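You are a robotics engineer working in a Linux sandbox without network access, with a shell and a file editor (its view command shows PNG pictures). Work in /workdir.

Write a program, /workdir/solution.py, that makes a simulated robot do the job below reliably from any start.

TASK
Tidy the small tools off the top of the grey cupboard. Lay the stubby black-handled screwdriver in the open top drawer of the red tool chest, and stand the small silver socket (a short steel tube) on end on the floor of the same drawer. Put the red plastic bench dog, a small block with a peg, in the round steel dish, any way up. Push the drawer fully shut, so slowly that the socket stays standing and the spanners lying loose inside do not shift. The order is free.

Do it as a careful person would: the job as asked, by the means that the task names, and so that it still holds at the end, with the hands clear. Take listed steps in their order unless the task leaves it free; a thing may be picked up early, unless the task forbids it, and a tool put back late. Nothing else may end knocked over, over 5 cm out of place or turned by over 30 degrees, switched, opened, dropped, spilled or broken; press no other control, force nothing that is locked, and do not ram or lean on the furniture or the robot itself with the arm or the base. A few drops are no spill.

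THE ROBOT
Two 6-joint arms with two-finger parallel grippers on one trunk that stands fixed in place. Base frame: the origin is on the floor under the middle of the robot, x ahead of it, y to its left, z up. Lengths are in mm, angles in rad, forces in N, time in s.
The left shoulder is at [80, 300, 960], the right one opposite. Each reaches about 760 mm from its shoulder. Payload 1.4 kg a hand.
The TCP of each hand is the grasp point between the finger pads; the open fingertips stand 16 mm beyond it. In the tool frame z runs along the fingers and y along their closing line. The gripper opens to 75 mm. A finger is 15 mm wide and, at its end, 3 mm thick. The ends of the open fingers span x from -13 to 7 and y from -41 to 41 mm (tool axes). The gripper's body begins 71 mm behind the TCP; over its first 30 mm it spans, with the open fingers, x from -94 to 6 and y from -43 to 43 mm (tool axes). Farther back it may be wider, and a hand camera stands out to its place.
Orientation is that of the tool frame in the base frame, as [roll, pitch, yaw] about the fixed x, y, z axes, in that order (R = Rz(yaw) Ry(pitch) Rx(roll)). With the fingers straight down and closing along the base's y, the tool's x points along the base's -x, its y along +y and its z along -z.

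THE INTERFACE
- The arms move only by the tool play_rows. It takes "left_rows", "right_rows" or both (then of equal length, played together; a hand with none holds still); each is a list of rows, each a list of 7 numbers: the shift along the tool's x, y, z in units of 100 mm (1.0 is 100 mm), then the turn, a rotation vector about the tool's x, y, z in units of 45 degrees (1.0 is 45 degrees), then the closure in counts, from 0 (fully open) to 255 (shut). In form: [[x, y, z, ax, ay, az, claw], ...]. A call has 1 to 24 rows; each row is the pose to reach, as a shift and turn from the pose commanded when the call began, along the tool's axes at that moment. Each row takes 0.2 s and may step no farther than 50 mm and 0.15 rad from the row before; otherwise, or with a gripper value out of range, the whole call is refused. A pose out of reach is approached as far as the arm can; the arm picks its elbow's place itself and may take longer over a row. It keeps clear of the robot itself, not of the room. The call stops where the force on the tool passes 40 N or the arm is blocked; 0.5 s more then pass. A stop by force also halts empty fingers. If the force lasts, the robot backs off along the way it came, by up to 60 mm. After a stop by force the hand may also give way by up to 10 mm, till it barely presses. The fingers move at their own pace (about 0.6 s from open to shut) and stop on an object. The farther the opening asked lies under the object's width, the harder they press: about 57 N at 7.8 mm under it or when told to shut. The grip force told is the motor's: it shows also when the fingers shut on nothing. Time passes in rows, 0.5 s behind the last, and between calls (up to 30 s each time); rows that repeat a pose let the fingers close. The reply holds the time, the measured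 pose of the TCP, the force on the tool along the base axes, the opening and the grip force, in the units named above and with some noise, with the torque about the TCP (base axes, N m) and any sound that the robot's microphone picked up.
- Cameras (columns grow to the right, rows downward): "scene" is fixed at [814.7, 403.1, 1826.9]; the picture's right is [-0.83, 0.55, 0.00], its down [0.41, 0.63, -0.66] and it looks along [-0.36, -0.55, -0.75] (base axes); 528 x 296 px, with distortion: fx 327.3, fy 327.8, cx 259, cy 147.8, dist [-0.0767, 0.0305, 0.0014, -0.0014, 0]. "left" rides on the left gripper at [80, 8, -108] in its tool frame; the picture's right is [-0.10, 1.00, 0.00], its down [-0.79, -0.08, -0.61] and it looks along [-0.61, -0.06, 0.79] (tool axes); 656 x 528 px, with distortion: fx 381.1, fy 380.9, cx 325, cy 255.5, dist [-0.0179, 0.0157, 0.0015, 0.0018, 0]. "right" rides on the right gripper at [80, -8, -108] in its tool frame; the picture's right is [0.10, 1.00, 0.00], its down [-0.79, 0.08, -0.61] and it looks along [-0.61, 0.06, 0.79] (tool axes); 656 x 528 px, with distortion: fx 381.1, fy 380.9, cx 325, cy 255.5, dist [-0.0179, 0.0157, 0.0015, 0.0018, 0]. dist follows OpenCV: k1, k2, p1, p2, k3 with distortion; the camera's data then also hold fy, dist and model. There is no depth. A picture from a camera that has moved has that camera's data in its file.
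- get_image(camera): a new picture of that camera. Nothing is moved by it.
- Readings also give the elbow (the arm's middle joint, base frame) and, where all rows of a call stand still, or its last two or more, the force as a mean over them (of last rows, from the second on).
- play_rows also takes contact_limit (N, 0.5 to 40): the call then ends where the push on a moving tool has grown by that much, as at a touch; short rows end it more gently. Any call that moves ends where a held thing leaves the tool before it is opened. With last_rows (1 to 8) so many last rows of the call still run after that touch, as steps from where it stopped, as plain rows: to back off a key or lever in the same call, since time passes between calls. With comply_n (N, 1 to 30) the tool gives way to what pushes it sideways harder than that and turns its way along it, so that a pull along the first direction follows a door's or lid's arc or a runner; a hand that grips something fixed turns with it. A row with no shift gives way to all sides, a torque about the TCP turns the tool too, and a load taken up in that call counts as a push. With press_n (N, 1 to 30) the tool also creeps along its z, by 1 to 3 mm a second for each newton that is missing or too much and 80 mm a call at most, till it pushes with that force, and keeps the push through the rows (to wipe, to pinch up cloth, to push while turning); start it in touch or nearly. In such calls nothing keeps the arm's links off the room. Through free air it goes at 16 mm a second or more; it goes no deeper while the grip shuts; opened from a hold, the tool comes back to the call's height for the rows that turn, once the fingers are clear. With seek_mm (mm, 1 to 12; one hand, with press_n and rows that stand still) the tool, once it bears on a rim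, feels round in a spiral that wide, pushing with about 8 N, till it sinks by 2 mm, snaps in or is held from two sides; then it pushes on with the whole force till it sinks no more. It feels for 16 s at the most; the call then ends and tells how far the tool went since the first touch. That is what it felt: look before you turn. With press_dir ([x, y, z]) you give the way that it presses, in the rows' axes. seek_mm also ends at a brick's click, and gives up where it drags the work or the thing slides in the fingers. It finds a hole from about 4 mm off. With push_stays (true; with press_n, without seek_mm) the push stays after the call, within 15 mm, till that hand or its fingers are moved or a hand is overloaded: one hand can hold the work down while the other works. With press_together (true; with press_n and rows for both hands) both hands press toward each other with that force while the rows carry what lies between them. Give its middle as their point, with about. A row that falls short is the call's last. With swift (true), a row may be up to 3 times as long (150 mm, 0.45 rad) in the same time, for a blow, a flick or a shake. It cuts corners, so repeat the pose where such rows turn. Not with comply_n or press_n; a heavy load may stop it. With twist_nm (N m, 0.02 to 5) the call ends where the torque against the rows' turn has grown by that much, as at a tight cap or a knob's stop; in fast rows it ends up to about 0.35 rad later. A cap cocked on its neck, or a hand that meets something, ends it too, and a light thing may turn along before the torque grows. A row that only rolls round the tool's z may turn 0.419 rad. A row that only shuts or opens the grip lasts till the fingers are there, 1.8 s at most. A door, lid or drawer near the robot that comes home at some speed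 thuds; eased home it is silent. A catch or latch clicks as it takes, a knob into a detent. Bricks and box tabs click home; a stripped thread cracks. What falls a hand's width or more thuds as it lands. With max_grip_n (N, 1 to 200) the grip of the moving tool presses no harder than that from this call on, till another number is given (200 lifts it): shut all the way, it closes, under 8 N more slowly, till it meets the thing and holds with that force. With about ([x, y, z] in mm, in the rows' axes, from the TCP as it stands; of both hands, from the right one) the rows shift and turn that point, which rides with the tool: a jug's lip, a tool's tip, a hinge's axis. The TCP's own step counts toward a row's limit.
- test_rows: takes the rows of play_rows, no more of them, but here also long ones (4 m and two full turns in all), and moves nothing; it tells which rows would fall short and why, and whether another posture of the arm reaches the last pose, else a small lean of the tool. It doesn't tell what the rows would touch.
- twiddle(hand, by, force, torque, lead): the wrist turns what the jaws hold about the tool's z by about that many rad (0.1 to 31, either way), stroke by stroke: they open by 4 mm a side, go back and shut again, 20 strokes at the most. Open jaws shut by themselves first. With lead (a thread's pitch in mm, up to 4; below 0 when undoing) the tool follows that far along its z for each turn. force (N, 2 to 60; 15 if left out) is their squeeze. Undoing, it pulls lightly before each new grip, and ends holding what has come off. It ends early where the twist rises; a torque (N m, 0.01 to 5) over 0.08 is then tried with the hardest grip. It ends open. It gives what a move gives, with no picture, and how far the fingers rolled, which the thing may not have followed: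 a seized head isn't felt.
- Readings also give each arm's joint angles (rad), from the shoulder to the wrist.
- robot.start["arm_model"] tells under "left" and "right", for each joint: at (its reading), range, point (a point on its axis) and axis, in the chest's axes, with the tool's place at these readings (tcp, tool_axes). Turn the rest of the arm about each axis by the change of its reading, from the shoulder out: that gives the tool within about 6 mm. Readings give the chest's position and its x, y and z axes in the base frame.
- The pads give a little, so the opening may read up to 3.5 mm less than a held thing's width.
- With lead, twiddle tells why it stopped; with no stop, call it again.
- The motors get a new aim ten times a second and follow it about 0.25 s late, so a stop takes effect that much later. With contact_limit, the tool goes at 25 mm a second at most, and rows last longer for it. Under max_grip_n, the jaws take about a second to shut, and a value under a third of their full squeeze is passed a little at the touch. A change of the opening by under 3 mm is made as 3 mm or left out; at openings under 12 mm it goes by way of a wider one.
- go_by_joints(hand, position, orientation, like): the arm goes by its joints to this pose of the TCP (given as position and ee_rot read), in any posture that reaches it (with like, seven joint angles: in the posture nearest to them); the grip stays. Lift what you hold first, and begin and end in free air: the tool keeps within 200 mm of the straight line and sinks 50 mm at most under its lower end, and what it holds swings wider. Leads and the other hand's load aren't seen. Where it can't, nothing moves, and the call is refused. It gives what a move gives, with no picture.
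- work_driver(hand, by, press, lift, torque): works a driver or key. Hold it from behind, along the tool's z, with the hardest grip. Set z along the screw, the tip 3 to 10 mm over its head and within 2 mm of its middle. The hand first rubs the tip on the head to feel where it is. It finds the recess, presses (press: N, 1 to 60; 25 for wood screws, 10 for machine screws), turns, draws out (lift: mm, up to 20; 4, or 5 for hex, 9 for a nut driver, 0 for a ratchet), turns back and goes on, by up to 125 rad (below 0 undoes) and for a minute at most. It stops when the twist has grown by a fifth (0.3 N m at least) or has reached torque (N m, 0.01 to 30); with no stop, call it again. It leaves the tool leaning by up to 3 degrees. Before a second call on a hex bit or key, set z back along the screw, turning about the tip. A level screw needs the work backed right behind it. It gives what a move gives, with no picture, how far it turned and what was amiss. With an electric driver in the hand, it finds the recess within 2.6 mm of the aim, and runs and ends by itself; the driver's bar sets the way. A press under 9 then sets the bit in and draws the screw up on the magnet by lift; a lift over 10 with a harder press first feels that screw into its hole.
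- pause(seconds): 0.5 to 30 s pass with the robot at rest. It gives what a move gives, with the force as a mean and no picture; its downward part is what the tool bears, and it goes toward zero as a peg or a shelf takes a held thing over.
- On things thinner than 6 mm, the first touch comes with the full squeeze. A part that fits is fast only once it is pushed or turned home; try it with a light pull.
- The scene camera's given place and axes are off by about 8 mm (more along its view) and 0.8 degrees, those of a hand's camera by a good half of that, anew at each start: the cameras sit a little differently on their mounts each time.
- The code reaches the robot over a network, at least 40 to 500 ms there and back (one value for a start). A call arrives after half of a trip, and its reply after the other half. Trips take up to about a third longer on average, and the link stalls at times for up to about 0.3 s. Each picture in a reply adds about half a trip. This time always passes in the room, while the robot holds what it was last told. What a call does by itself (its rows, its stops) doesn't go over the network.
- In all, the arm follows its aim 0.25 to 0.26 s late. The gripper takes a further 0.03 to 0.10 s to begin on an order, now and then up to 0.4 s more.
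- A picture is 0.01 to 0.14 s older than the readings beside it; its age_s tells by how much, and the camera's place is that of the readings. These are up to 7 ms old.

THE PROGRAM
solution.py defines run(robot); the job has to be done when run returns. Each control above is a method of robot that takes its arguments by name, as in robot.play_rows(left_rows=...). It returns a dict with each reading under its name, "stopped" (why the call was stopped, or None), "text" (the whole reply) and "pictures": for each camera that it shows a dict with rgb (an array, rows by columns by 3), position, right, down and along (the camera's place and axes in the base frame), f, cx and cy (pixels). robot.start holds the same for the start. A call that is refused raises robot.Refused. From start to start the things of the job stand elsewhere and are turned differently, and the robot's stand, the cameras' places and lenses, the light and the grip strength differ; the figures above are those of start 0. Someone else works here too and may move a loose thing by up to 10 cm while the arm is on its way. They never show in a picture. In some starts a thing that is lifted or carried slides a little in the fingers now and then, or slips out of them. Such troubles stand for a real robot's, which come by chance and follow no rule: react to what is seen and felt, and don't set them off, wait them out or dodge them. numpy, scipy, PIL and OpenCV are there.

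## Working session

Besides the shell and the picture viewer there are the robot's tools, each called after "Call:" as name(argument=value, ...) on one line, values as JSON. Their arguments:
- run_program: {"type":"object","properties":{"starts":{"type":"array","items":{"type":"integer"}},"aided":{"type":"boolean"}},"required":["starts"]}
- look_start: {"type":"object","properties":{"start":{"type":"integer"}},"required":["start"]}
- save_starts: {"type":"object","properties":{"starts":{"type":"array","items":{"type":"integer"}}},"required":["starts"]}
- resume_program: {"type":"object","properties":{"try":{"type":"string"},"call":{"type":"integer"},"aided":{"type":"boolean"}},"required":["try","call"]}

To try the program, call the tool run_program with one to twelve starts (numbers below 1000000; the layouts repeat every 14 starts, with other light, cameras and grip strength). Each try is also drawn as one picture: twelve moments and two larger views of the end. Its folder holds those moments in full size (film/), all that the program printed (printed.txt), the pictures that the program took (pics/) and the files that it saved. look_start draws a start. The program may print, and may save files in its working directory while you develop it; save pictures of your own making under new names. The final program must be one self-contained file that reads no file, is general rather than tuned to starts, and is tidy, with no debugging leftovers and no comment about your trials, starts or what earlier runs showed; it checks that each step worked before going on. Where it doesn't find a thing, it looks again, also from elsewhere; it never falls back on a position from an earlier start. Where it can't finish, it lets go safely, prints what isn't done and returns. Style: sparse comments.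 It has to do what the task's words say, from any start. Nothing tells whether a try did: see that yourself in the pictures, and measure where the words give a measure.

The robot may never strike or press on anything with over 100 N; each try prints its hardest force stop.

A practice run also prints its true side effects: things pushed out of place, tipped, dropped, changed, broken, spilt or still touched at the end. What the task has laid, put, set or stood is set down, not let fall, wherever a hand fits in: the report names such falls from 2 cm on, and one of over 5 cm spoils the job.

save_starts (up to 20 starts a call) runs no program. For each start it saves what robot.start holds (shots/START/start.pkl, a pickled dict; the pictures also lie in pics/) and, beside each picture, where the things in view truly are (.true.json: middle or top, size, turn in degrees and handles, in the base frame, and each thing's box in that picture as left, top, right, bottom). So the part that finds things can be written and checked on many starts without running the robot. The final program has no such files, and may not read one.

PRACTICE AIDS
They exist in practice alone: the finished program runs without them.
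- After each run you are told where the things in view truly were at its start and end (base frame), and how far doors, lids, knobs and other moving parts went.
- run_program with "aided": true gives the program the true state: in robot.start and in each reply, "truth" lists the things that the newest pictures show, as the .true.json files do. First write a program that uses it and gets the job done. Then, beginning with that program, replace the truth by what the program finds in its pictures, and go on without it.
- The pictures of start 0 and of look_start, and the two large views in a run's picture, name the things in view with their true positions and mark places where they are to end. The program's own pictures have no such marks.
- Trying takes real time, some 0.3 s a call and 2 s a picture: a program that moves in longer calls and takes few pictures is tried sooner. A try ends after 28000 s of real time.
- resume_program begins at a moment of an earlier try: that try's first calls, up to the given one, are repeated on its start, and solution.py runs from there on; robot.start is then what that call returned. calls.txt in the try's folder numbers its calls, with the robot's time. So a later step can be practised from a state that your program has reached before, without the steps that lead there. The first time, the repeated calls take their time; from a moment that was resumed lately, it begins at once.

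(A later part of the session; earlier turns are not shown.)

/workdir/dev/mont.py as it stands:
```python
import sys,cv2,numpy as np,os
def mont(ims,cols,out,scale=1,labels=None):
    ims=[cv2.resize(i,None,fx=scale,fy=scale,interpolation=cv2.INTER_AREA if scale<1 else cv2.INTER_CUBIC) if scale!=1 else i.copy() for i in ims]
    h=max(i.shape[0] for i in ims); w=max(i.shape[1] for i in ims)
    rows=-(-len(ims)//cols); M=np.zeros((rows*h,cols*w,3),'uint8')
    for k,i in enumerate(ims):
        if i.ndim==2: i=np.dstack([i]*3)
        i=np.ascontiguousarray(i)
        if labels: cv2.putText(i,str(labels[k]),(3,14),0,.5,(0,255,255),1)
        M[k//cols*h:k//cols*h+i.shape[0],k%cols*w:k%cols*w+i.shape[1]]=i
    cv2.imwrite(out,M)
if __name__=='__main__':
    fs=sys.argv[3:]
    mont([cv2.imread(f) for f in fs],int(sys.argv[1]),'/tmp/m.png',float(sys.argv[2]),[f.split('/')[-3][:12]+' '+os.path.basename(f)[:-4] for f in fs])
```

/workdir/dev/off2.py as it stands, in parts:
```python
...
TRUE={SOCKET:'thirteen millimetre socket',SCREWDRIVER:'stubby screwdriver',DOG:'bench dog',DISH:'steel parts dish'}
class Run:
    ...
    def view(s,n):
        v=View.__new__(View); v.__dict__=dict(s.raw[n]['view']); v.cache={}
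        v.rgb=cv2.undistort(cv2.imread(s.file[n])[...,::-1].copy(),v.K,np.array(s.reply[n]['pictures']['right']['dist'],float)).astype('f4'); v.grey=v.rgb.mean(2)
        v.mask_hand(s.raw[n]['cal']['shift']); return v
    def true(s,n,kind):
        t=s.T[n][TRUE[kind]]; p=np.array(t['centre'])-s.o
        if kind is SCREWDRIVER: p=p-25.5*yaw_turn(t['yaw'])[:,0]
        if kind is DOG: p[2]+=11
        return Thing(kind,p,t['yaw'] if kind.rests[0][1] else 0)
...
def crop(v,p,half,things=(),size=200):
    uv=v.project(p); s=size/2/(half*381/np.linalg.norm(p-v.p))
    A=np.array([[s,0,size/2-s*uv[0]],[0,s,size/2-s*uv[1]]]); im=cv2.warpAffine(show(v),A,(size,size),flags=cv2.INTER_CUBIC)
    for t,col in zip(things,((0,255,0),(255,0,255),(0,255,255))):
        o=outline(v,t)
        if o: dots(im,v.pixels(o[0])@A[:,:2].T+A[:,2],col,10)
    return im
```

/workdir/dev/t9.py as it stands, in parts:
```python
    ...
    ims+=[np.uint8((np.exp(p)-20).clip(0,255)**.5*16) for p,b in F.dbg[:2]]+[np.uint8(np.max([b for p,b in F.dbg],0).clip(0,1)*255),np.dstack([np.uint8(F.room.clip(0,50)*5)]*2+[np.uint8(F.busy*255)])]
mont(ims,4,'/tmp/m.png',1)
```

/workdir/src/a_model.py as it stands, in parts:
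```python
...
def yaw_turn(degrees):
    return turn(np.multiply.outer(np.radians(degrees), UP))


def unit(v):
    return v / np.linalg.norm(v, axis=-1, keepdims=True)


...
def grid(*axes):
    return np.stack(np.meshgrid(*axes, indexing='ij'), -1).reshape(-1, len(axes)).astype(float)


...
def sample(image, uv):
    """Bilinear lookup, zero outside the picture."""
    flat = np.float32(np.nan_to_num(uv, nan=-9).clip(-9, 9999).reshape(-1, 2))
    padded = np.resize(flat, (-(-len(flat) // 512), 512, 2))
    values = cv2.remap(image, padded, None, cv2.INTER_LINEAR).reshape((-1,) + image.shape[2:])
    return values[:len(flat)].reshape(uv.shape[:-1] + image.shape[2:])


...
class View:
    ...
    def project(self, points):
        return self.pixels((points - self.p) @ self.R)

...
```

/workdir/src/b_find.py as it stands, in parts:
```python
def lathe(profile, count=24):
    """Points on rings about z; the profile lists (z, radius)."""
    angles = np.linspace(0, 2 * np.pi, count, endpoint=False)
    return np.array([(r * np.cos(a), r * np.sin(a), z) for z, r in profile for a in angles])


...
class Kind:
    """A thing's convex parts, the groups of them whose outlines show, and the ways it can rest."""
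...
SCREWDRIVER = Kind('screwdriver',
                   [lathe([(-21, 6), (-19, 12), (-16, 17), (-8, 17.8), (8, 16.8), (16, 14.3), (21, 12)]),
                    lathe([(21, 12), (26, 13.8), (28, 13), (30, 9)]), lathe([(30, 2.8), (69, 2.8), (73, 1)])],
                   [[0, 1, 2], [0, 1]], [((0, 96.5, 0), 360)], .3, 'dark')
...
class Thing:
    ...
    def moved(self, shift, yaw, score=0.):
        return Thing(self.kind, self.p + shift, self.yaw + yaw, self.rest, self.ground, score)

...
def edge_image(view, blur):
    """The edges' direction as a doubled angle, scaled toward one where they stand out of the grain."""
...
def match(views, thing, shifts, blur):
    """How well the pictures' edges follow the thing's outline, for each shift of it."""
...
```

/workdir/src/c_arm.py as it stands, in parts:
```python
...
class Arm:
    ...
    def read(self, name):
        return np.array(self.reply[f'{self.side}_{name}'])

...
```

```bash
cd /workdir; cat > dev/fitsd.py <<'E'
exec(open('/workdir/dev/off2.py').read())
from multiprocessing import Pool
D=[]
for name in ('007_start0','010_start6','015_start6','015_start18','015_start22'):
    r=Run(name)
    for n in r.raw:
        t=r.T[n][TRUE[SCREWDRIVER]]; d=r.raw[n]['view']; th=r.true(n,SCREWDRIVER)
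        if t['tilt']==0 and abs(t['centre'][2]-916)<1.5 and d['opening']>34 and n<50 and np.linalg.norm(th.p-d['p'])<420:
            v=r.view(n); uv=v.project(th.p)
            if np.isfinite(uv).all() and sample(v.clear,uv)>.9: D.append((v,th)); [edge_image(v,b) for b in (2,1.2,.8)]
print(len(D))
def make(x):
    e,a,b,pitch,zb,r1,r2,r3,zf,rf=x[:10]
    def sq(profile):
        t=np.linspace(0,2*np.pi,24,endpoint=False); c=np.c_[np.cos(t),np.sin(t)]; c=c/(np.abs(c)**e).sum(1,keepdims=True)**(1/e)
        return np.array([(r*b*u,r*a*w,z) for z,r in profile for u,w in c])
    return Kind('s',[sq([(zb,.34),(zb+2,.67),(zb+5,r1),(-8,1),(8,r2),(16,r3),(21,.67)]),sq([(21,.67),(zf-2,rf),(zf,rf-.04),(zf+2,.5)]),lathe([(30,2.8),(69,2.8),(73,1)])],[[0,1,2],[0,1]],[((0,pitch,0),360)],.3)
def fit(k,v,th):
    t=Thing(k,th.p,th.yaw)
    for step,blur in ((2.5,2),(1,1.2),(.5,.8)):
        S=step*grid(range(-4,5),range(-4,5),range(-2,3))*[1,1,1.5]@v.R.T; s=match([v],t,S,blur); t=t.moved(S[s.argmax()],0,s.max())
    return t
def f(x):
    k=make(x); T=[fit(k,v,th) for v,th in D]; al=[(t.p-th.p)@unit(th.p-v.p)/np.linalg.norm(th.p-v.p) for t,(v,th) in zip(T,D)]
    return np.mean([t.score for t in T])-3*abs(np.median(al)-.005)
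x=np.array([2.6,17.2,16.6,95,-21,.95,.94,.8,28,.775]); st=np.array([.3,.5,.5,2,1,.03,.03,.03,1,.03]); best=f(x); print(best)
for it in range(9):
    C=[x+s*np.eye(10)[i]*st for i in range(10) for s in (-1,1)]
    with Pool(8) as p: F=np.array(p.map(f,C))
    comb=x+sum((C[i]-x) for i in range(20) if F[i]>best+.001 and F[i]>F[i^1]); fc=f(comb)
    if fc>F.max() and fc>best: x,best=comb,fc
    elif F.max()>best+.001: x,best=C[F.argmax()],F.max()
    else: st/=2
np.set_printoptions(precision=2); print(best,x); k=make(x); T=[fit(k,v,th) for v,th in D]
print(np.array([t.score for t in T]), np.median([t.p-th.p for t,(v,th) in zip(T,D)],0), np.median([t.p[2] for t in T]), T[0].height)
mont([crop(v,t.p+20*yaw_turn(t.yaw)[:,0]*(np.linalg.norm(t.p-v.p)>200),50,[t],170) for t,(v,th) in zip(T,D)][::2],8,'/tmp/m.png')
E
nproc; time python3 dev/fitsd.py
```

```text
2
20
0.5325529593922653
0.5458303509726099 [  2.6   17.2   16.6   95.   -20.     0.98   0.94   0.8   27.5    0.78]
[0.59 0.51 0.5  0.6  0.56 0.59 0.53 0.54 0.57 0.62 0.56 0.65 0.61 0.58 0.65 0.47 0.43 0.46 0.49 0.45] [ 0.44  0.87 -0.11] 915.8867338354025 16.241868011004865
real	0m41.023s
user	1m11.475s
sys	0m2.283s
```

View /tmp/m.png

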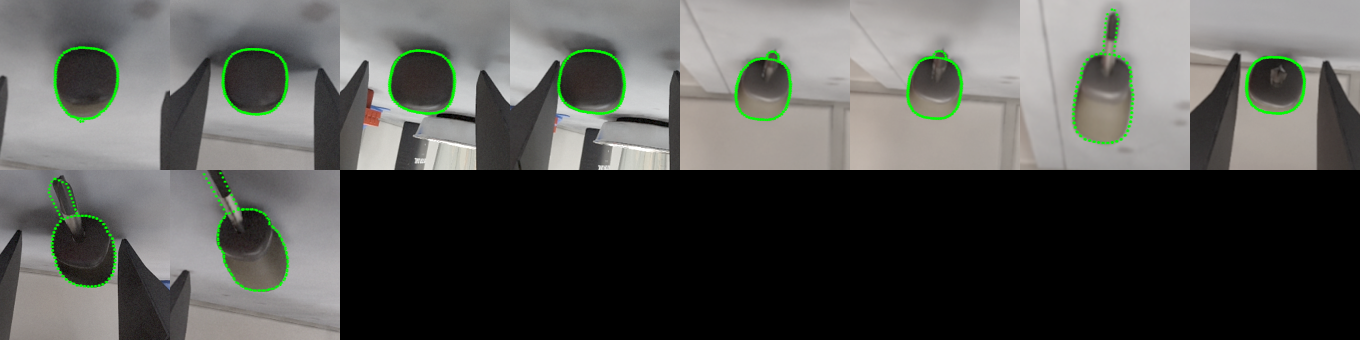

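```bash
cd /workdir; python3 - <<'E'
exec(open('/workdir/dev/off2.py').read())
r=Run('015_start6'); ims=[]
for d in r.L:
    if d.get('n') in (38,39,40,104,105,106,107,108): print(d['n'],d['tag'],d['time'],d.get('right_position'),d.get('right_opening'),d.get('right_grasp_force'),len(d['kw'].get('right_rows',[])),[ (t['centre'],t['yaw'],t['tilt']) for t in d.get('truth',[]) if 'screwd' in t['name']])
for n in r.raw:
    if 95<n<110: v=r.view(n); ims.append(crop(v,v.tool_p,50,[],260)); print(n,v.tool_p,v.tool_R[:,2])
mont(ims,6,'/tmp/m.png')
E
```

```text
38 play_rows 78.8 [632.1, -182.7, 926.5] 65.0 0.1 2 [([646.0, -163.0, 916.0], 81.0, 0)]
39 play_rows 80.5 [629.3, -182.2, 919.9] 34.6 57.3 4 [([645.0, -161.0, 917.0], 63.0, 0)]
40 play_rows 82.9 [631.8, -182.6, 955.1] 0.0 42.5 7 [([648.0, -164.0, 916.0], 68.0, 22)]
104 play_rows 198.0 [636.6, -180.0, 917.0] 64.9 0.0 2 [([648.0, -163.0, 916.0], 61.0, 22)]
105 play_rows 199.7 [636.0, -177.8, 916.4] 37.2 57.3 4 [([649.0, -164.0, 917.0], 62.0, 21)]
106 play_rows 201.6 [633.1, -177.4, 918.3] 37.2 56.0 6 [([648.0, -163.0, 916.0], 61.0, 22)]Traceback (most recent call last):
  File "<stdin>", line 4, in <module>
KeyError: 'time'
```

View /tmp/m.png

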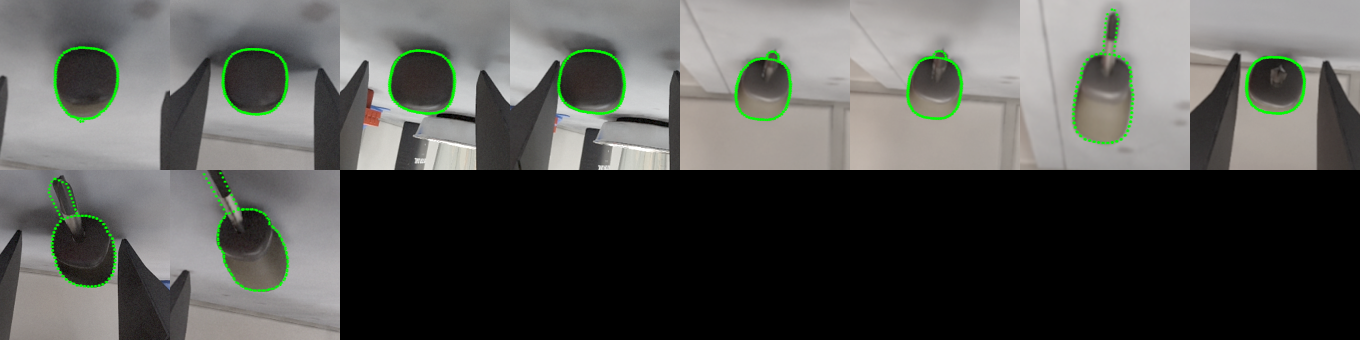

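```bash
cd /workdir && ls && ls src dev && wc -l src/*.py && cat src/a_model.py
```

```text
__pycache__
dev
pics
runs
shots
solution.py
src
start0
dev:
ba.py
ba2.py
base.py
build.sh
cam.py
crops.py
e1.py
e2.py
e3.py
e4.py
ed.py
exp1.py
f1.py
f2.py
f3.py
f4.py
f5.py
fitsd.py
hook.py
kin.py
lg.py
lines.py
mk.sh
mkreopen.sh
mont.py
off.py
off2.py
plot2.py
plotrays.py
reopen.py
t1.py
t10.py
t2.py
t3.py
t4.py
t5.py
t6.py
t7.py
t8.py
t9.py
thenreopen.py

src:
a_model.py
b_find.py
c_arm.py
d_task.py
  346 src/a_model.py
  187 src/b_find.py
  195 src/c_arm.py
  432 src/d_task.py
 1160 total
"""Tidies the screwdriver and the socket into the drawer and the bench dog into the dish.

All places are in the furniture's frame (mm, z up, x into the furniture). The robot's place in it
and the arm's own errors are found by matching the furniture's edges in the hand camera's pictures.
"""
import itertools

import cv2
import numpy as np
from scipy.spatial import ConvexHull, cKDTree
from scipy.spatial.transform import Rotation

UP = np.array([0., 0., 1.])

# Furniture
TOP_Z, FLOOR_Z = 900., 852.
TOP_X, TOP_Y = (497., 968.), (-354., 390.)
CHEST_X, CHEST_Y, CHEST_Z = 488., (-1092., -408.), 972.
DRAWER_Y, NEAR_HALF, WALL_Z, FRONT_Z = (-1050., -450.), (-780., -450.), 909., 931.
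HANDLE_X, HANDLE_Z, INSIDE_X = 456., 913., 508.  # of the shut drawer

# Edge: its axis, a point on it, its extent, channel (0 grey, 1 red), brighter side, on the drawer
EDGES = [
    (1, (497.7, 0, 899.2), (-354, 390), 0, None, 0),
    (1, (999.6, 0, 887.4), (-354, 390), 0, None, 0),
    (0, (0, -354.4, 899.8), (497, 970), 0, None, 0),
    (0, (0, -331.3, 900), (497, 970), 0, None, 0),
    (1, (497.2, 0, 873.9), (-330, 370), 0, None, 0),
    (2, (496.8, 19.2, 0), (100, 875), 0, None, 0),
    (2, (496.9, -327.6, 0), (100, 875), 0, None, 0),
    (1, (494.8, 0, 970.2), (-1085, -416), 0, (-1, 0, -1), 0),
    (1, (494.4, 0, 971), (-1085, -416), 1, (-1, 0, -1), 0),
    (1, (488.1, 0, 932.9), (-1060, -440), 0, (1, 0, 1), 0),
    (1, (487.7, 0, 933.1), (-1060, -440), 1, (1, 0, 1), 0),
    (0, (0, -416.8, 970.3), (493, 950), 0, (0, 1, -.5), 0),
    (0, (0, -417.5, 969.8), (493, 950), 1, (0, 1, -.5), 0),
    (1, (488.1, 0, 968.6), (-1090, -410), 0, (1, 0, 1), 0),
    (0, (0, -409.1, 969.6), (487, 950), 0, (0, -1, .5), 0),
    (1, (488.1, 0, 954), (-1090, -410), 0, None, 0),
    (0, (0, -408.8, 955), (487, 950), 0, None, 0),
    (0, (0, -445.9, 908.4), (260, 480), 0, None, 0),
    (1, (489.9, 0, 930.1), (-1040, -460), 1, (1, 0, .5), 1),
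    (1, (488.7, 0, 929), (-1040, -460), 0, (-1, 0, -.5), 1),
    (1, (504.1, 0, 930.3), (-1060, -440), 1, (-1, 0, -.5), 1),
]

# Hand, in tool axes; a finger's y counts outward from its pad
TIP, WRIST = np.array([0., 0., 16.]), np.array([-44., 0., -166.])
FINGER = np.array([(-94, 0, -49), (-75, 0, -45), (-45, 0, -24.2), (-18.6, 0, .4), (-4.4, 0, 16), (5.9, 0, 16),
                   (6.8, 2.2, 15.9), (6.9, 7, -11.2), (7.1, 18, -38), (7, 24, -58)])


def turn(vector):
    return Rotation.from_rotvec(vector).as_matrix()


def yaw_turn(degrees):
    return turn(np.multiply.outer(np.radians(degrees), UP))


def unit(v):
    return v / np.linalg.norm(v, axis=-1, keepdims=True)


def tool_turn(azimuth, lean, roll=0.):
    """Fingers down, then leaned toward the azimuth and rolled about themselves (degrees)."""
    leaned = turn(np.multiply.outer(np.radians(lean), [0, -1, 0]))
    return yaw_turn(azimuth) @ leaned @ np.diag([-1., 1., -1.]) @ yaw_turn(roll)


def grid(*axes):
    return np.stack(np.meshgrid(*axes, indexing='ij'), -1).reshape(-1, len(axes)).astype(float)


def along(points, step):
    """Points at most a step apart on a polyline."""
    pieces = [np.linspace(a, b, int(np.linalg.norm(b - a) / step) + 1, endpoint=False)
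              for a, b in zip(points, points[1:])]
    return np.concatenate(pieces + [points[-1:]])


def sample(image, uv):
    """Bilinear lookup, zero outside the picture."""
    flat = np.float32(np.nan_to_num(uv, nan=-9).clip(-9, 9999).reshape(-1, 2))
    padded = np.resize(flat, (-(-len(flat) // 512), 512, 2))
    values = cv2.remap(image, padded, None, cv2.INTER_LINEAR).reshape((-1,) + image.shape[2:])
    return values[:len(flat)].reshape(uv.shape[:-1] + image.shape[2:])


class Kinematics:
    JOINTS = [0, 1, 3, 4, 5, 6]

    def __init__(self, start, side):
        model, chest = start['arm_model'][side], np.array(start['chest position'])
        self.at = np.array(model['at'])[self.JOINTS]
        self.low, self.high = np.array(model['range'])[self.JOINTS].T + [[.03], [-.03]]
        self.low[2] = .36
        self.points = np.array(model['point'])[self.JOINTS] + chest
        self.axes = unit(np.array(model['axis'])[self.JOINTS])
        self.tcp = np.array(model['tcp']) + chest
        self.tool = Rotation.from_matrix(np.array(model['tool_axes']).T).as_matrix()

    def forward(self, q):
        """TCP, tool axes, and the joints' points and axes; q may hold many postures."""
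        R, t, points, axes = np.broadcast_to(np.eye(3), q.shape[:-1] + (3, 3)), 0., [], []
        for i in range(6):
            points.append(R @ self.points[i] + t)
            axes.append(R @ self.axes[i])
            R = R @ turn(np.multiply.outer(q[..., i] - self.at[i], self.axes[i]))
            t = points[-1] - R @ self.points[i]
        return R @ self.tcp + t, R @ self.tool, np.stack(points, -2), np.stack(axes, -2)

    def inverse(self, p, R, offsets, start=None, lever=200.):
        """Joint readings for one or many poses, and whether they reach them; a short lever lets the tool lean."""
        q = np.tile([0, .6, 1.4, .6, 1.57, 0] if start is None else start, p.shape[:-1] + (1,))
        if start is None:
            wrist = p + R @ WRIST - self.points[0]
            q[..., 0] = np.arctan2(wrist[..., 1], wrist[..., 0]) * self.axes[0, 2]
        for _ in range(22):
            p1, R1, points, axes = self.forward(q + offsets)
            twist = Rotation.from_matrix(R @ np.swapaxes(R1, -1, -2)).as_rotvec()
            error = np.concatenate([p - p1, lever * twist], -1)[..., None]
            if np.abs(error).max() < .05:
                break
            J = np.concatenate([np.cross(axes, p1[..., None, :] - points), lever * axes], -1)
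            pull = J @ error
            held = ((q <= self.low) & (pull[..., 0] < 0)) | ((q >= self.high) & (pull[..., 0] > 0))
            damping = np.where(held, 1e9, 20)[..., None] * np.eye(6)
            step = np.linalg.solve(J @ np.swapaxes(J, -1, -2) + damping, pull)[..., 0]
            q = np.clip(q + step / np.maximum(1, np.abs(step).max(-1, keepdims=True) / .5), self.low, self.high)
        return q, np.abs(error).max((-1, -2)) < .5


class View:
    """A hand camera's picture, freed of distortion; R and p, its pose, are set by the calibration."""

    def __init__(self, picture, q, opening, tool_p, tool_R):
        self.K = np.array([[picture['f'], 0, picture['cx']], [0, picture['fy'], picture['cy']], [0, 0, 1]])
        self.rgb = cv2.undistort(picture['rgb'], self.K, np.array(picture['dist'], float)).astype('f4')
        self.grey = self.rgb.mean(2)
        axes = np.array([picture['right'], picture['down'], picture['along']]).T
        self.mount_R = Rotation.from_matrix(tool_R.T @ axes).as_matrix()
        self.mount_p = tool_R.T @ (picture['position'] - tool_p)
        self.q, self.opening, self.play = q, opening, np.zeros(6)
        self.R = self.p = self.clear = None
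        self.cache = {}

    def pixels(self, local):
        depth = np.where(local[..., 2:] > 20, local[..., 2:], np.nan)
        return local[..., :2] / depth * np.diag(self.K)[:2] + self.K[:2, 2]

    def project(self, points):
        return self.pixels((points - self.p) @ self.R)

    def project_hand(self, points, shift):
        return self.pixels((points - self.mount_p - shift) @ self.mount_R)

    def finger(self, points, sign):
        return (points + [0, self.opening / 2, 0]) * [1, sign, 1]

    def mask_hand(self, shift):
        mask = np.ones(self.grey.shape, 'u1')
        parts = [self.finger(np.r_[part, [[7, 0, -58], [-55, 0, -58]]], sign)
                 for part in (FINGER[2:8], FINGER[7:]) for sign in (-1, 1)]
        for part in parts + [grid([-94, 8], [-48, 48], [-58, -100])]:
            cv2.fillConvexPoly(mask, cv2.convexHull(np.int32(self.project_hand(part, shift))), 0)
        self.clear = np.float32(cv2.erode(mask, np.ones((11, 11)), borderValue=0))

    def segments(self):
        """Straight edges: the rays to their ends (camera axes), their lengths and channels."""
        if 'segments' not in self.cache:
            red = self.rgb[..., 0] - 1.15 * self.rgb[..., 1:].max(2)
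            ends, channel = [np.zeros((0, 2, 2))], []
            for k, (image, blur, quantum) in enumerate([(self.grey, .6, 1.), (red.clip(0) + 9, .9, 2.)]):
                detector = cv2.createLineSegmentDetector(cv2.LSD_REFINE_STD, .8, blur, quantum)
                found = detector.detect(np.uint8(np.sqrt(255 * image.clip(0, 255))))[0]
                if found is not None:
                    ends.append(found.reshape(-1, 2, 2) + .125)
                    channel += [k] * len(found)
            ends = np.concatenate(ends)
            length = np.linalg.norm(ends[:, 0] - ends[:, 1], axis=1)
            keep = (length > 18) & (sample(self.clear, ends.mean(1)) > .5)
            rays = unit(np.dstack([ends, np.ones((len(ends), 2))]) @ np.linalg.inv(self.K).T)
            self.cache['segments'] = rays[keep], length[keep], np.array(channel)[keep]
        return self.cache['segments']


class Calibration:
    """Joint offsets (6), camera turn (3) and base tilt (2) in degrees; base place (3), drawer travel (1)."""
    SPREAD = np.array([2, .6, .6, 2, 2, 2, .5, .5, .5, .4, .7, 100, 100, 5, 200])
    PLAY = np.array([.16, .12, .06, .2, .25, .15])

    def __init__(self, kinematics):
        self.kin = kinematics
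        self.x, self.prior = np.zeros(15), np.zeros(15)
        self.information = np.diag(self.SPREAD ** -2.)
        self.shift = np.zeros(3)

    @property
    def base(self):
        return self.kin.points[0] + self.x[11:14]

    @property
    def travel(self):
        return self.x[14]

    def tilt(self):
        return turn(np.radians([self.x[9], self.x[10], 0]))

    def pose(self, q, play=0.):
        """The true pose of the tool at these joint readings, and the joints' points and axes."""
        p, R, points, axes = self.kin.forward(q + np.radians(self.x[:6] + play))
        tilt, root = self.tilt(), self.kin.points[0]
        return (p - root) @ tilt.T + self.base, tilt @ R, (points - root) @ tilt.T + self.base, axes @ tilt.T

    def joints(self, p, R, **options):
        """The joint readings that truly give these poses, and whether they can be reached."""
        tilt, offsets = self.tilt(), np.radians(self.x[:6])
        return self.kin.inverse((p - self.base) @ tilt + self.kin.points[0], tilt.T @ R, offsets, **options)

    def place(self, view):
        """Sets the view's pose; returns its turn and shift per unit of x."""
        p, R, points, axes = self.pose(view.q, view.play)
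        view.tool_p, view.tool_R, tip = p, R, p + R @ TIP
        mounted = R @ turn(np.radians(self.x[6:9]))
        view.R, view.p = mounted @ view.mount_R, tip + mounted @ (view.mount_p + self.shift - TIP)
        axes, points = np.r_[axes, R.T, np.eye(3)[:2]], np.r_[points, [tip] * 3, [self.base] * 2]
        J = np.zeros((7, 15))
        J[:6, :11] = np.radians(np.c_[axes, np.cross(axes, view.p - points)]).T
        J[3:, 11:] = np.eye(4)
        return J

    def find_fingers(self, views):
        """Finds how the camera sits on the hand from the outline of the open fingers."""
        edge = along(FINGER[2:9], 1.5)
        view = views[0]
        for step, blur in ((1.5, 2.5), (.5, 1.2), (.2, .8)):
            slope = 0
            for v in views:
                smooth = cv2.GaussianBlur(np.log(v.grey + 12), (0, 0), blur)
                g = np.dstack(np.gradient(smooth)[::-1]) * blur
                slope = slope + g / (.1 + np.linalg.norm(g, axis=2, keepdims=True))
            shifts = self.shift + step * grid(*[np.arange(-7, 8)] * 3) @ (view.mount_R * [1, 1, 1.7]).T
            score = 0
            for sign in (-1, 1):
                uv = view.project_hand(view.finger(edge, sign), shifts[:, None])
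                outward = unit(np.gradient(uv, axis=1))[..., ::-1] * [sign, -sign]
                score = score + (sample(slope, uv) * outward).sum(2).mean(1)
            self.shift = shifts[score.argmax()]
        return score.max() / 2 / len(views)

    def misfit(self, view, edge, shifts=np.zeros(3)):
        """The segments that run like an edge, how far (px) their ends lie off it, and whether within its extent."""
        axis, point, (low, high), channel, bright, moves = edge
        rays, length, channels = view.segments()
        rays = rays @ view.R.T
        planes = unit(np.cross(rays[:, 0], rays[:, 1]))
        like = (channels == channel) & (np.abs(planes[:, axis]) < .02 + 1 / length)
        k = np.nonzero(like & (planes @ bright < 0) if bright else like)[0]
        rays, eye = rays[k], (view.p + shifts)[..., None, None, :]
        toward = (point - eye - [moves * self.travel, 0, 0]) * (np.arange(3) != axis)
        normal = np.cross(unit(toward), np.eye(3)[axis])
        nearness = np.maximum((rays * toward).sum(-1) / (toward * toward).sum(-1), 1e-9)
        at = eye[..., axis] + rays[..., axis] / nearness
        inside = (at.min(-1) > low - 10) & (at.max(-1) < high + 10)
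        return k, (rays * normal).sum(-1) * view.K[0, 0], inside, normal[..., 0, 0, :], nearness

    def support(self, views, edges, shifts, tolerance):
        """How much of the pictures' edges the model explains, for each shift of the robot."""
        total = np.zeros(len(shifts))
        for view, edge in itertools.product(views, edges):
            k, off, inside, _, _ = self.misfit(view, edge, shifts)
            total += np.sqrt((inside * np.exp(-(off ** 2).mean(-1) / tolerance ** 2)) @ view.segments()[1][k])
        return total

    def equations(self, view, tolerance, edges):
        """Normal equations in the view's turn, its shift and the drawer's travel."""
        rays, length, channels = view.segments()
        rays, f = rays @ view.R.T, view.K[0, 0]
        J, error, best = np.zeros((len(rays), 2, 7)), np.zeros((len(rays), 2)), np.full(len(rays), float(tolerance))
        for edge in edges:
            k, off, inside, normal, nearness = self.misfit(view, edge)
            better = inside & (np.abs(off).max(1) < best[k])
            k = k[better]
            best[k], error[k] = np.abs(off[better]).max(1), off[better]
            J[k, :, :3] = np.cross(rays[k], normal) * f
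            J[k, :, 3:] = np.r_[normal, edge[5] * normal[0]] * nearness[better, :, None] * f
        matched = best < tolerance
        weight = (matched * np.minimum(length, 120) / 40)[:, None] / (1 + (2 * error / tolerance) ** 2)
        view.matched = length[matched].sum()
        # Other edges still tell the turn, since most run along an axis of the room.
        k = ~matched & (channels == 0) & (length > 25)
        planes = unit(np.cross(rays[k, 0], rays[k, 1]))
        axes = np.eye(3)[np.abs(planes).argmin(1)]
        variance = (2.4 / length[k] ** 1.5 + .002) ** 2 + (tolerance / 1000) ** 2
        J[k, 0, :3], error[k, 0] = np.cross(planes, axes), (planes * axes).sum(1)
        weight[k, 0] = np.minimum(length[k], 120) / 120 / variance / (1 + error[k, 0] ** 2 / variance / 2) ** 2
        J, weight = J.reshape(-1, 7), weight.ravel()
        return J.T @ (J * weight[:, None]), J.T @ (weight * error.ravel())

    def adjust(self, views, tolerances, edges=EDGES, keep=False):
        """Fits x and each view's joint play; with keep, the result is the prior of later fits."""
        for tolerance in tolerances:
            H, g, plays = self.information.copy(), self.information @ (self.x - self.prior), []
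            for view in views:
                J = self.place(view)
                h, b = self.equations(view, tolerance, edges)
                h, b = J.T @ h @ J, J.T @ b
                inverse = np.linalg.inv(h[:6, :6] + np.diag(self.PLAY ** -2))
                gain, rest = inverse @ h[:6], inverse @ (b[:6] + view.play / self.PLAY ** 2)
                H += h - h[:, :6] @ gain
                g += b - h[:, :6] @ rest
                plays.append((gain, rest))
            step = -np.linalg.solve(H, g)
            self.x = self.x + step
            for view, (gain, rest) in zip(views, plays):
                view.play = view.play - rest - gain @ step
                self.place(view)
        if keep:
            self.prior, self.information = self.x, H

    def locate(self, views):
        """Finds the furniture in the first views; tells whether its edges were all there."""
        self.x = self.prior = np.zeros(15)
        self.information = np.diag(self.SPREAD ** -2.)
        fingers = self.find_fingers(views)
        for view in views:
            view.play = np.zeros(6)
            view.mask_hand(self.shift)
        self.adjust(views, (80, 60, 40, 30, 20, 12, 8, 5, 3, 2), edges=[])
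        fixed, moving = ([e for e in EDGES if e[5] == k] for k in (0, 1))
        shifts = grid(*[np.arange(-150, 151, 6)] * 2, [0])
        best = shifts[self.support(views, fixed, shifts, 6).argmax()]
        shifts = best + grid(*[np.arange(-12, 13, 3)] * 3)
        self.x = self.x + np.r_[np.zeros(11), shifts[self.support(views, fixed, shifts, 3).argmax()], 0]
        self.adjust(views, (9, 7, 5, 4, 3), edges=fixed)
        travels = np.arange(0., 400, 2)
        support = self.support(views, moving, np.outer(travels, [1, 0, 0]), 8)
        self.x[14] = travels[support.argmax()]
        self.adjust(views, (10, 7, 5, 4, 3, 2.5, 2), keep=True)
        self.quality = fingers, support.max(), [self.support(views, [e for e in fixed if e[0] == k], np.zeros((1, 3)), 2)[0] for k in (0, 1)]
        return fingers > .2 and support.max() > 20 and min(self.quality[2]) > 40

    def register(self, view, edges=EDGES):
        view.mask_hand(self.shift)
        self.adjust([view], (9, 7, 5, 4, 3, 2.5, 2), edges, keep=True)
```

```bash
cd /workdir && cat src/b_find.py
```

```text
def lathe(profile, count=24):
    """Points on rings about z; the profile lists (z, radius)."""
    angles = np.linspace(0, 2 * np.pi, count, endpoint=False)
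    return np.array([(r * np.cos(a), r * np.sin(a), z) for z, r in profile for a in angles])


def skin(part):
    """Points about 5 mm apart on the edges of a convex part."""
    if np.ptp(part[:, 2]) == 0:
        return part
    faces = ConvexHull(part).simplices
    points = np.concatenate([along(part[[a, b, c, a]], 5) for a, b, c in faces])
    return points[np.unique(np.floor(points / 4), axis=0, return_index=True)[1]]


class Kind:
    """A thing's convex parts, the groups of them whose outlines show, and the ways it can rest."""

    def __init__(self, name, parts, groups, rests, enough, tint=None):
        self.name, self.parts, self.groups, self.enough, self.tint = name, parts, groups, enough, tint
        self.points = np.concatenate([skin(part) for part in parts])
        self.rests = [(turn(np.radians(tilt)), symmetry) for tilt, symmetry in rests]


# A rest is a tilt from the thing's own axes and the yaw after which it looks the same again.
SOCKET = Kind('socket', [lathe([(-14, 9), (14, 9)]), lathe([(14, 8.6)]), lathe([(14, 7.2)])],
              [[0], [1], [2]], [((0, 0, 0), 0), ((0, 90, 0), 360)], .33)
SCREWDRIVER = Kind('screwdriver',
                   [lathe([(-21, 6), (-19, 12), (-16, 17), (-8, 17.8), (8, 16.8), (16, 14.3), (21, 12)]),
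                    lathe([(21, 12), (26, 13.8), (28, 13), (30, 9)]), lathe([(30, 2.8), (69, 2.8), (73, 1)])],
                   [[0, 1, 2], [0, 1]], [((0, 96.5, 0), 360)], .3, 'dark')
DOG = Kind('bench dog', [grid([-21.5, 21.5], [-12.6, 12.6], [-8.7, 9.5]), lathe([(-31.5, 9.3), (-8.7, 9.3)])],
           [[0, 1]], [((0, 0, 0), 180), ((90, 0, 0), 360), ((0, 90, 0), 360), ((180, 0, 0), 180)], .33, 'orange')
DISH = Kind('dish', [lathe([(-21, 58), (20, 74)], 48), lathe([(20, 73)], 48), lathe([(-7, 61.5)], 48)],
            [[0], [1], [1, 2]], [((0, 0, 0), 0)], .27)
DISH.points = lathe([(z, r) for z, r in np.linspace((-7, 61.5), (20, 73), 7)], 90)
DISH_FLOOR = 15.


class Thing:
    def __init__(self, kind, p, yaw=0., rest=0, ground=TOP_Z, score=0.):
        self.kind, self.p, self.yaw, self.rest, self.ground, self.score = kind, p, yaw, rest, ground, score
        self.R = yaw_turn(yaw) @ kind.rests[rest][0]
        self.height = -(np.concatenate(kind.parts) @ self.R[2]).min()

    def moved(self, shift, yaw, score=0.):
        return Thing(self.kind, self.p + shift, self.yaw + yaw, self.rest, self.ground, score)

    def points(self):
        return self.kind.points @ self.R.T + self.p


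def resting(kind, spot, yaw, rest):
    thing = Thing(kind, spot, yaw, rest, spot[2])
    thing.p = spot + thing.height * UP
    return thing


def tint_image(view, tint):
    if tint not in view.cache:
        if tint == 'orange':
            smooth = cv2.GaussianBlur(view.rgb, (0, 0), .6)
            level = (smooth[..., 0] - smooth[..., 1:].max(2)) / (smooth[..., 0] + 10)
            view.cache[tint] = (level / .25 - .4).clip(0, 1)
        else:
            smooth = cv2.GaussianBlur(view.grey, (0, 0), 2) + 1
            view.cache[tint] = (3.5 - 5 * smooth / cv2.dilate(smooth, np.ones((121, 121)))).clip(0, 1)
    return view.cache[tint]


def edge_image(view, blur):
    """The edges' direction as a doubled angle, scaled toward one where they stand out of the grain."""
    if blur not in view.cache:
        gy, gx = np.gradient(cv2.GaussianBlur(np.sqrt(view.rgb + 4), (0, 0), blur), axis=(0, 1))
        xx, yy, xy = (gx * gx).sum(2), (gy * gy).sum(2), (gx * gy).sum(2)
        strength = xx + yy + 1e-9
        level = np.sqrt(strength / (6 * np.median(strength) + .01 / blur ** 2))
        scale = level ** 2 / (1 + level) ** 2 / strength * view.clear
        view.cache[blur] = np.float32(np.dstack([(xx - yy) * scale, 2 * xy * scale, view.clear]))
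    return view.cache[blur]


def outline(view, thing):
    """Points on the thing's outline, and the doubled angle of its normal there."""
    parts = [view.project(part @ thing.R.T + thing.p) for part in thing.kind.parts]
    every = np.concatenate(parts)
    low, size = every.min(0), np.ptp(every, axis=0).max()
    if not size < 900 or (low > view.grey.shape[::-1]).any() or (low + size < 0).any():
        return None
    scale, points, tangents = 236 / size, [], []
    for group in thing.kind.groups:
        mask = np.zeros((240, 240), 'u1')
        for i in group:
            cv2.fillConvexPoly(mask, cv2.convexHull(np.int32(((parts[i] - low) * scale + 2) * 16)), 1, shift=4)
        ring = max(cv2.findContours(mask, cv2.RETR_EXTERNAL, cv2.CHAIN_APPROX_NONE)[0], key=len)[:, 0]
        points.append(ring[::8])
        tangents.append((np.roll(ring, -5, 0) - np.roll(ring, 5, 0))[::8])
    angle = 2 * np.arctan2(*np.concatenate(tangents).T[::-1])
    points = (np.concatenate(points) - 2) / scale + low
    depth = (thing.p - view.p) @ view.R[:, 2]
    local = np.c_[(points - view.K[:2, 2]) / np.diag(view.K)[:2], np.ones(len(points))] * depth
    return local, -np.c_[np.cos(angle), np.sin(angle)]


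def match(views, thing, shifts, blur):
    """How well the pictures' edges follow the thing's outline, for each shift of it."""
    total, seen = np.zeros(len(shifts)), np.zeros(len(shifts))
    for view in views:
        shape = outline(view, thing)
        if shape:
            found = sample(edge_image(view, blur), view.pixels(shape[0] + (shifts @ view.R)[:, None]))
            total += (found[..., :2] * shape[1]).sum(2).mean(1)
            seen += found[..., 2].mean(1)
    return total / np.maximum(seen + .2, .8)


def tinted(views, tint, places):
    total, seen = 0, 1e-3
    for view in views:
        uv = view.project(places)
        clear = sample(view.clear, uv)
        total, seen = total + clear * (sample(tint_image(view, tint), uv) if tint else 1), seen + clear
    return total / seen


def refine(views, thing):
    for step, swing, blur in ((2, 7, 2), (1.5, 5, 1.2), (1, 3, 1.2), (.6, 2, .8), (.4, 1, .8)):
        shifts = step * grid(range(-2, 3), range(-2, 3), [-.7, 0, .7])
        lifted = (thing.p[2] + shifts[:, 2] - thing.ground - thing.height) ** 2 / 900
        trials = []
        for yaw in (0, -swing, swing) if thing.kind.rests[thing.rest][1] else (0,):
            score = match(views, thing.moved(0, yaw), shifts, blur) - lifted
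            trials.append(thing.moved(shifts[score.argmax()], yaw, score.max()))
        thing = max(trials, key=lambda t: t.score)
    return thing


def search(views, kind, cells, rests=None):
    """The best fit of a thing that rests within 15 mm of one of the cells (points on the ground)."""
    shifts = grid(*[np.arange(-15, 16, 2.5)] * 2, [0])
    fits = []
    for rest in rests or range(len(kind.rests)):
        trials = []
        for cell in cells:
            thing = resting(kind, cell, 0, rest)
            on_dark = kind.tint == 'dark' and not TOP_Z <= cell[2] < FRONT_Z
            near = shifts[tinted(views, None if on_dark else kind.tint, thing.p + shifts) > .5]
            for yaw in np.arange(0, kind.rests[rest][1] or 1, 15.) if len(near) else []:
                score = match(views, thing.moved(0, yaw), near, 2)
                trials.append(thing.moved(near[score.argmax()], yaw, score.max()))
        fits += [refine(views, t) for t in sorted(trials, key=lambda t: -t.score)[:6]]
    return max(fits, key=lambda t: t.score, default=None)


def cells_in(x, y, z):
    return grid(*[np.linspace(low + 15, high - 15, int((high - low) / 30) + 1) for low, high in (x, y)], [z])


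class Floor:
    """A plan of the open drawer's floor, with the distance from each place to whatever lies there."""
    STEP = 1.5

    def __init__(self, views, travel):
        self.corner = np.array([INSIDE_X - travel, NEAR_HALF[0]])
        xs, ys = np.arange(self.corner[0], CHEST_X + 12, self.STEP), np.arange(*NEAR_HALF, self.STEP)
        places = grid(xs, ys, [FLOOR_Z + 4]).reshape(len(xs), len(ys), 3)
        seen, busy = np.zeros((2,) + places.shape[:2], bool)
        disc = cv2.getStructuringElement(cv2.MORPH_ELLIPSE, (21, 21))
        for view in views:
            uv, toward = view.project(places), view.p - places
            at_front, at_wall = (places + toward * (z + 2 - FLOOR_Z) / toward[..., 2:] for z in (FRONT_Z, WALL_Z))
            visible = (sample(view.clear, uv) > .9) & (at_wall[..., 1] < DRAWER_Y[1] - 2)
            visible &= (at_front[..., 0] > self.corner[0]) & (at_front[..., 0] < CHEST_X - 4)
            plan = sample(cv2.GaussianBlur(np.log(view.rgb.max(2) + 20), (0, 0), .8), uv)
            for level in (plan, -plan):
                lowest = cv2.erode(np.where(visible, level, np.float32(9)), disc)
                contrast = (level - cv2.dilate(np.where(visible, lowest, np.float32(-9)), disc)) * visible
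                busy |= cv2.morphologyEx(contrast, cv2.MORPH_OPEN, np.ones((2, 2))) > .27
            seen |= visible
        free = np.pad(np.uint8(seen & ~busy), 1)
        self.room = cv2.distanceTransform(free, cv2.DIST_L2, 5)[1:-1, 1:-1] * self.STEP
        self.points = places[busy][::5] + 3 * UP

    def room_at(self, points):
        return sample(self.room, ((points[..., :2] - self.corner) / self.STEP)[..., ::-1])
```

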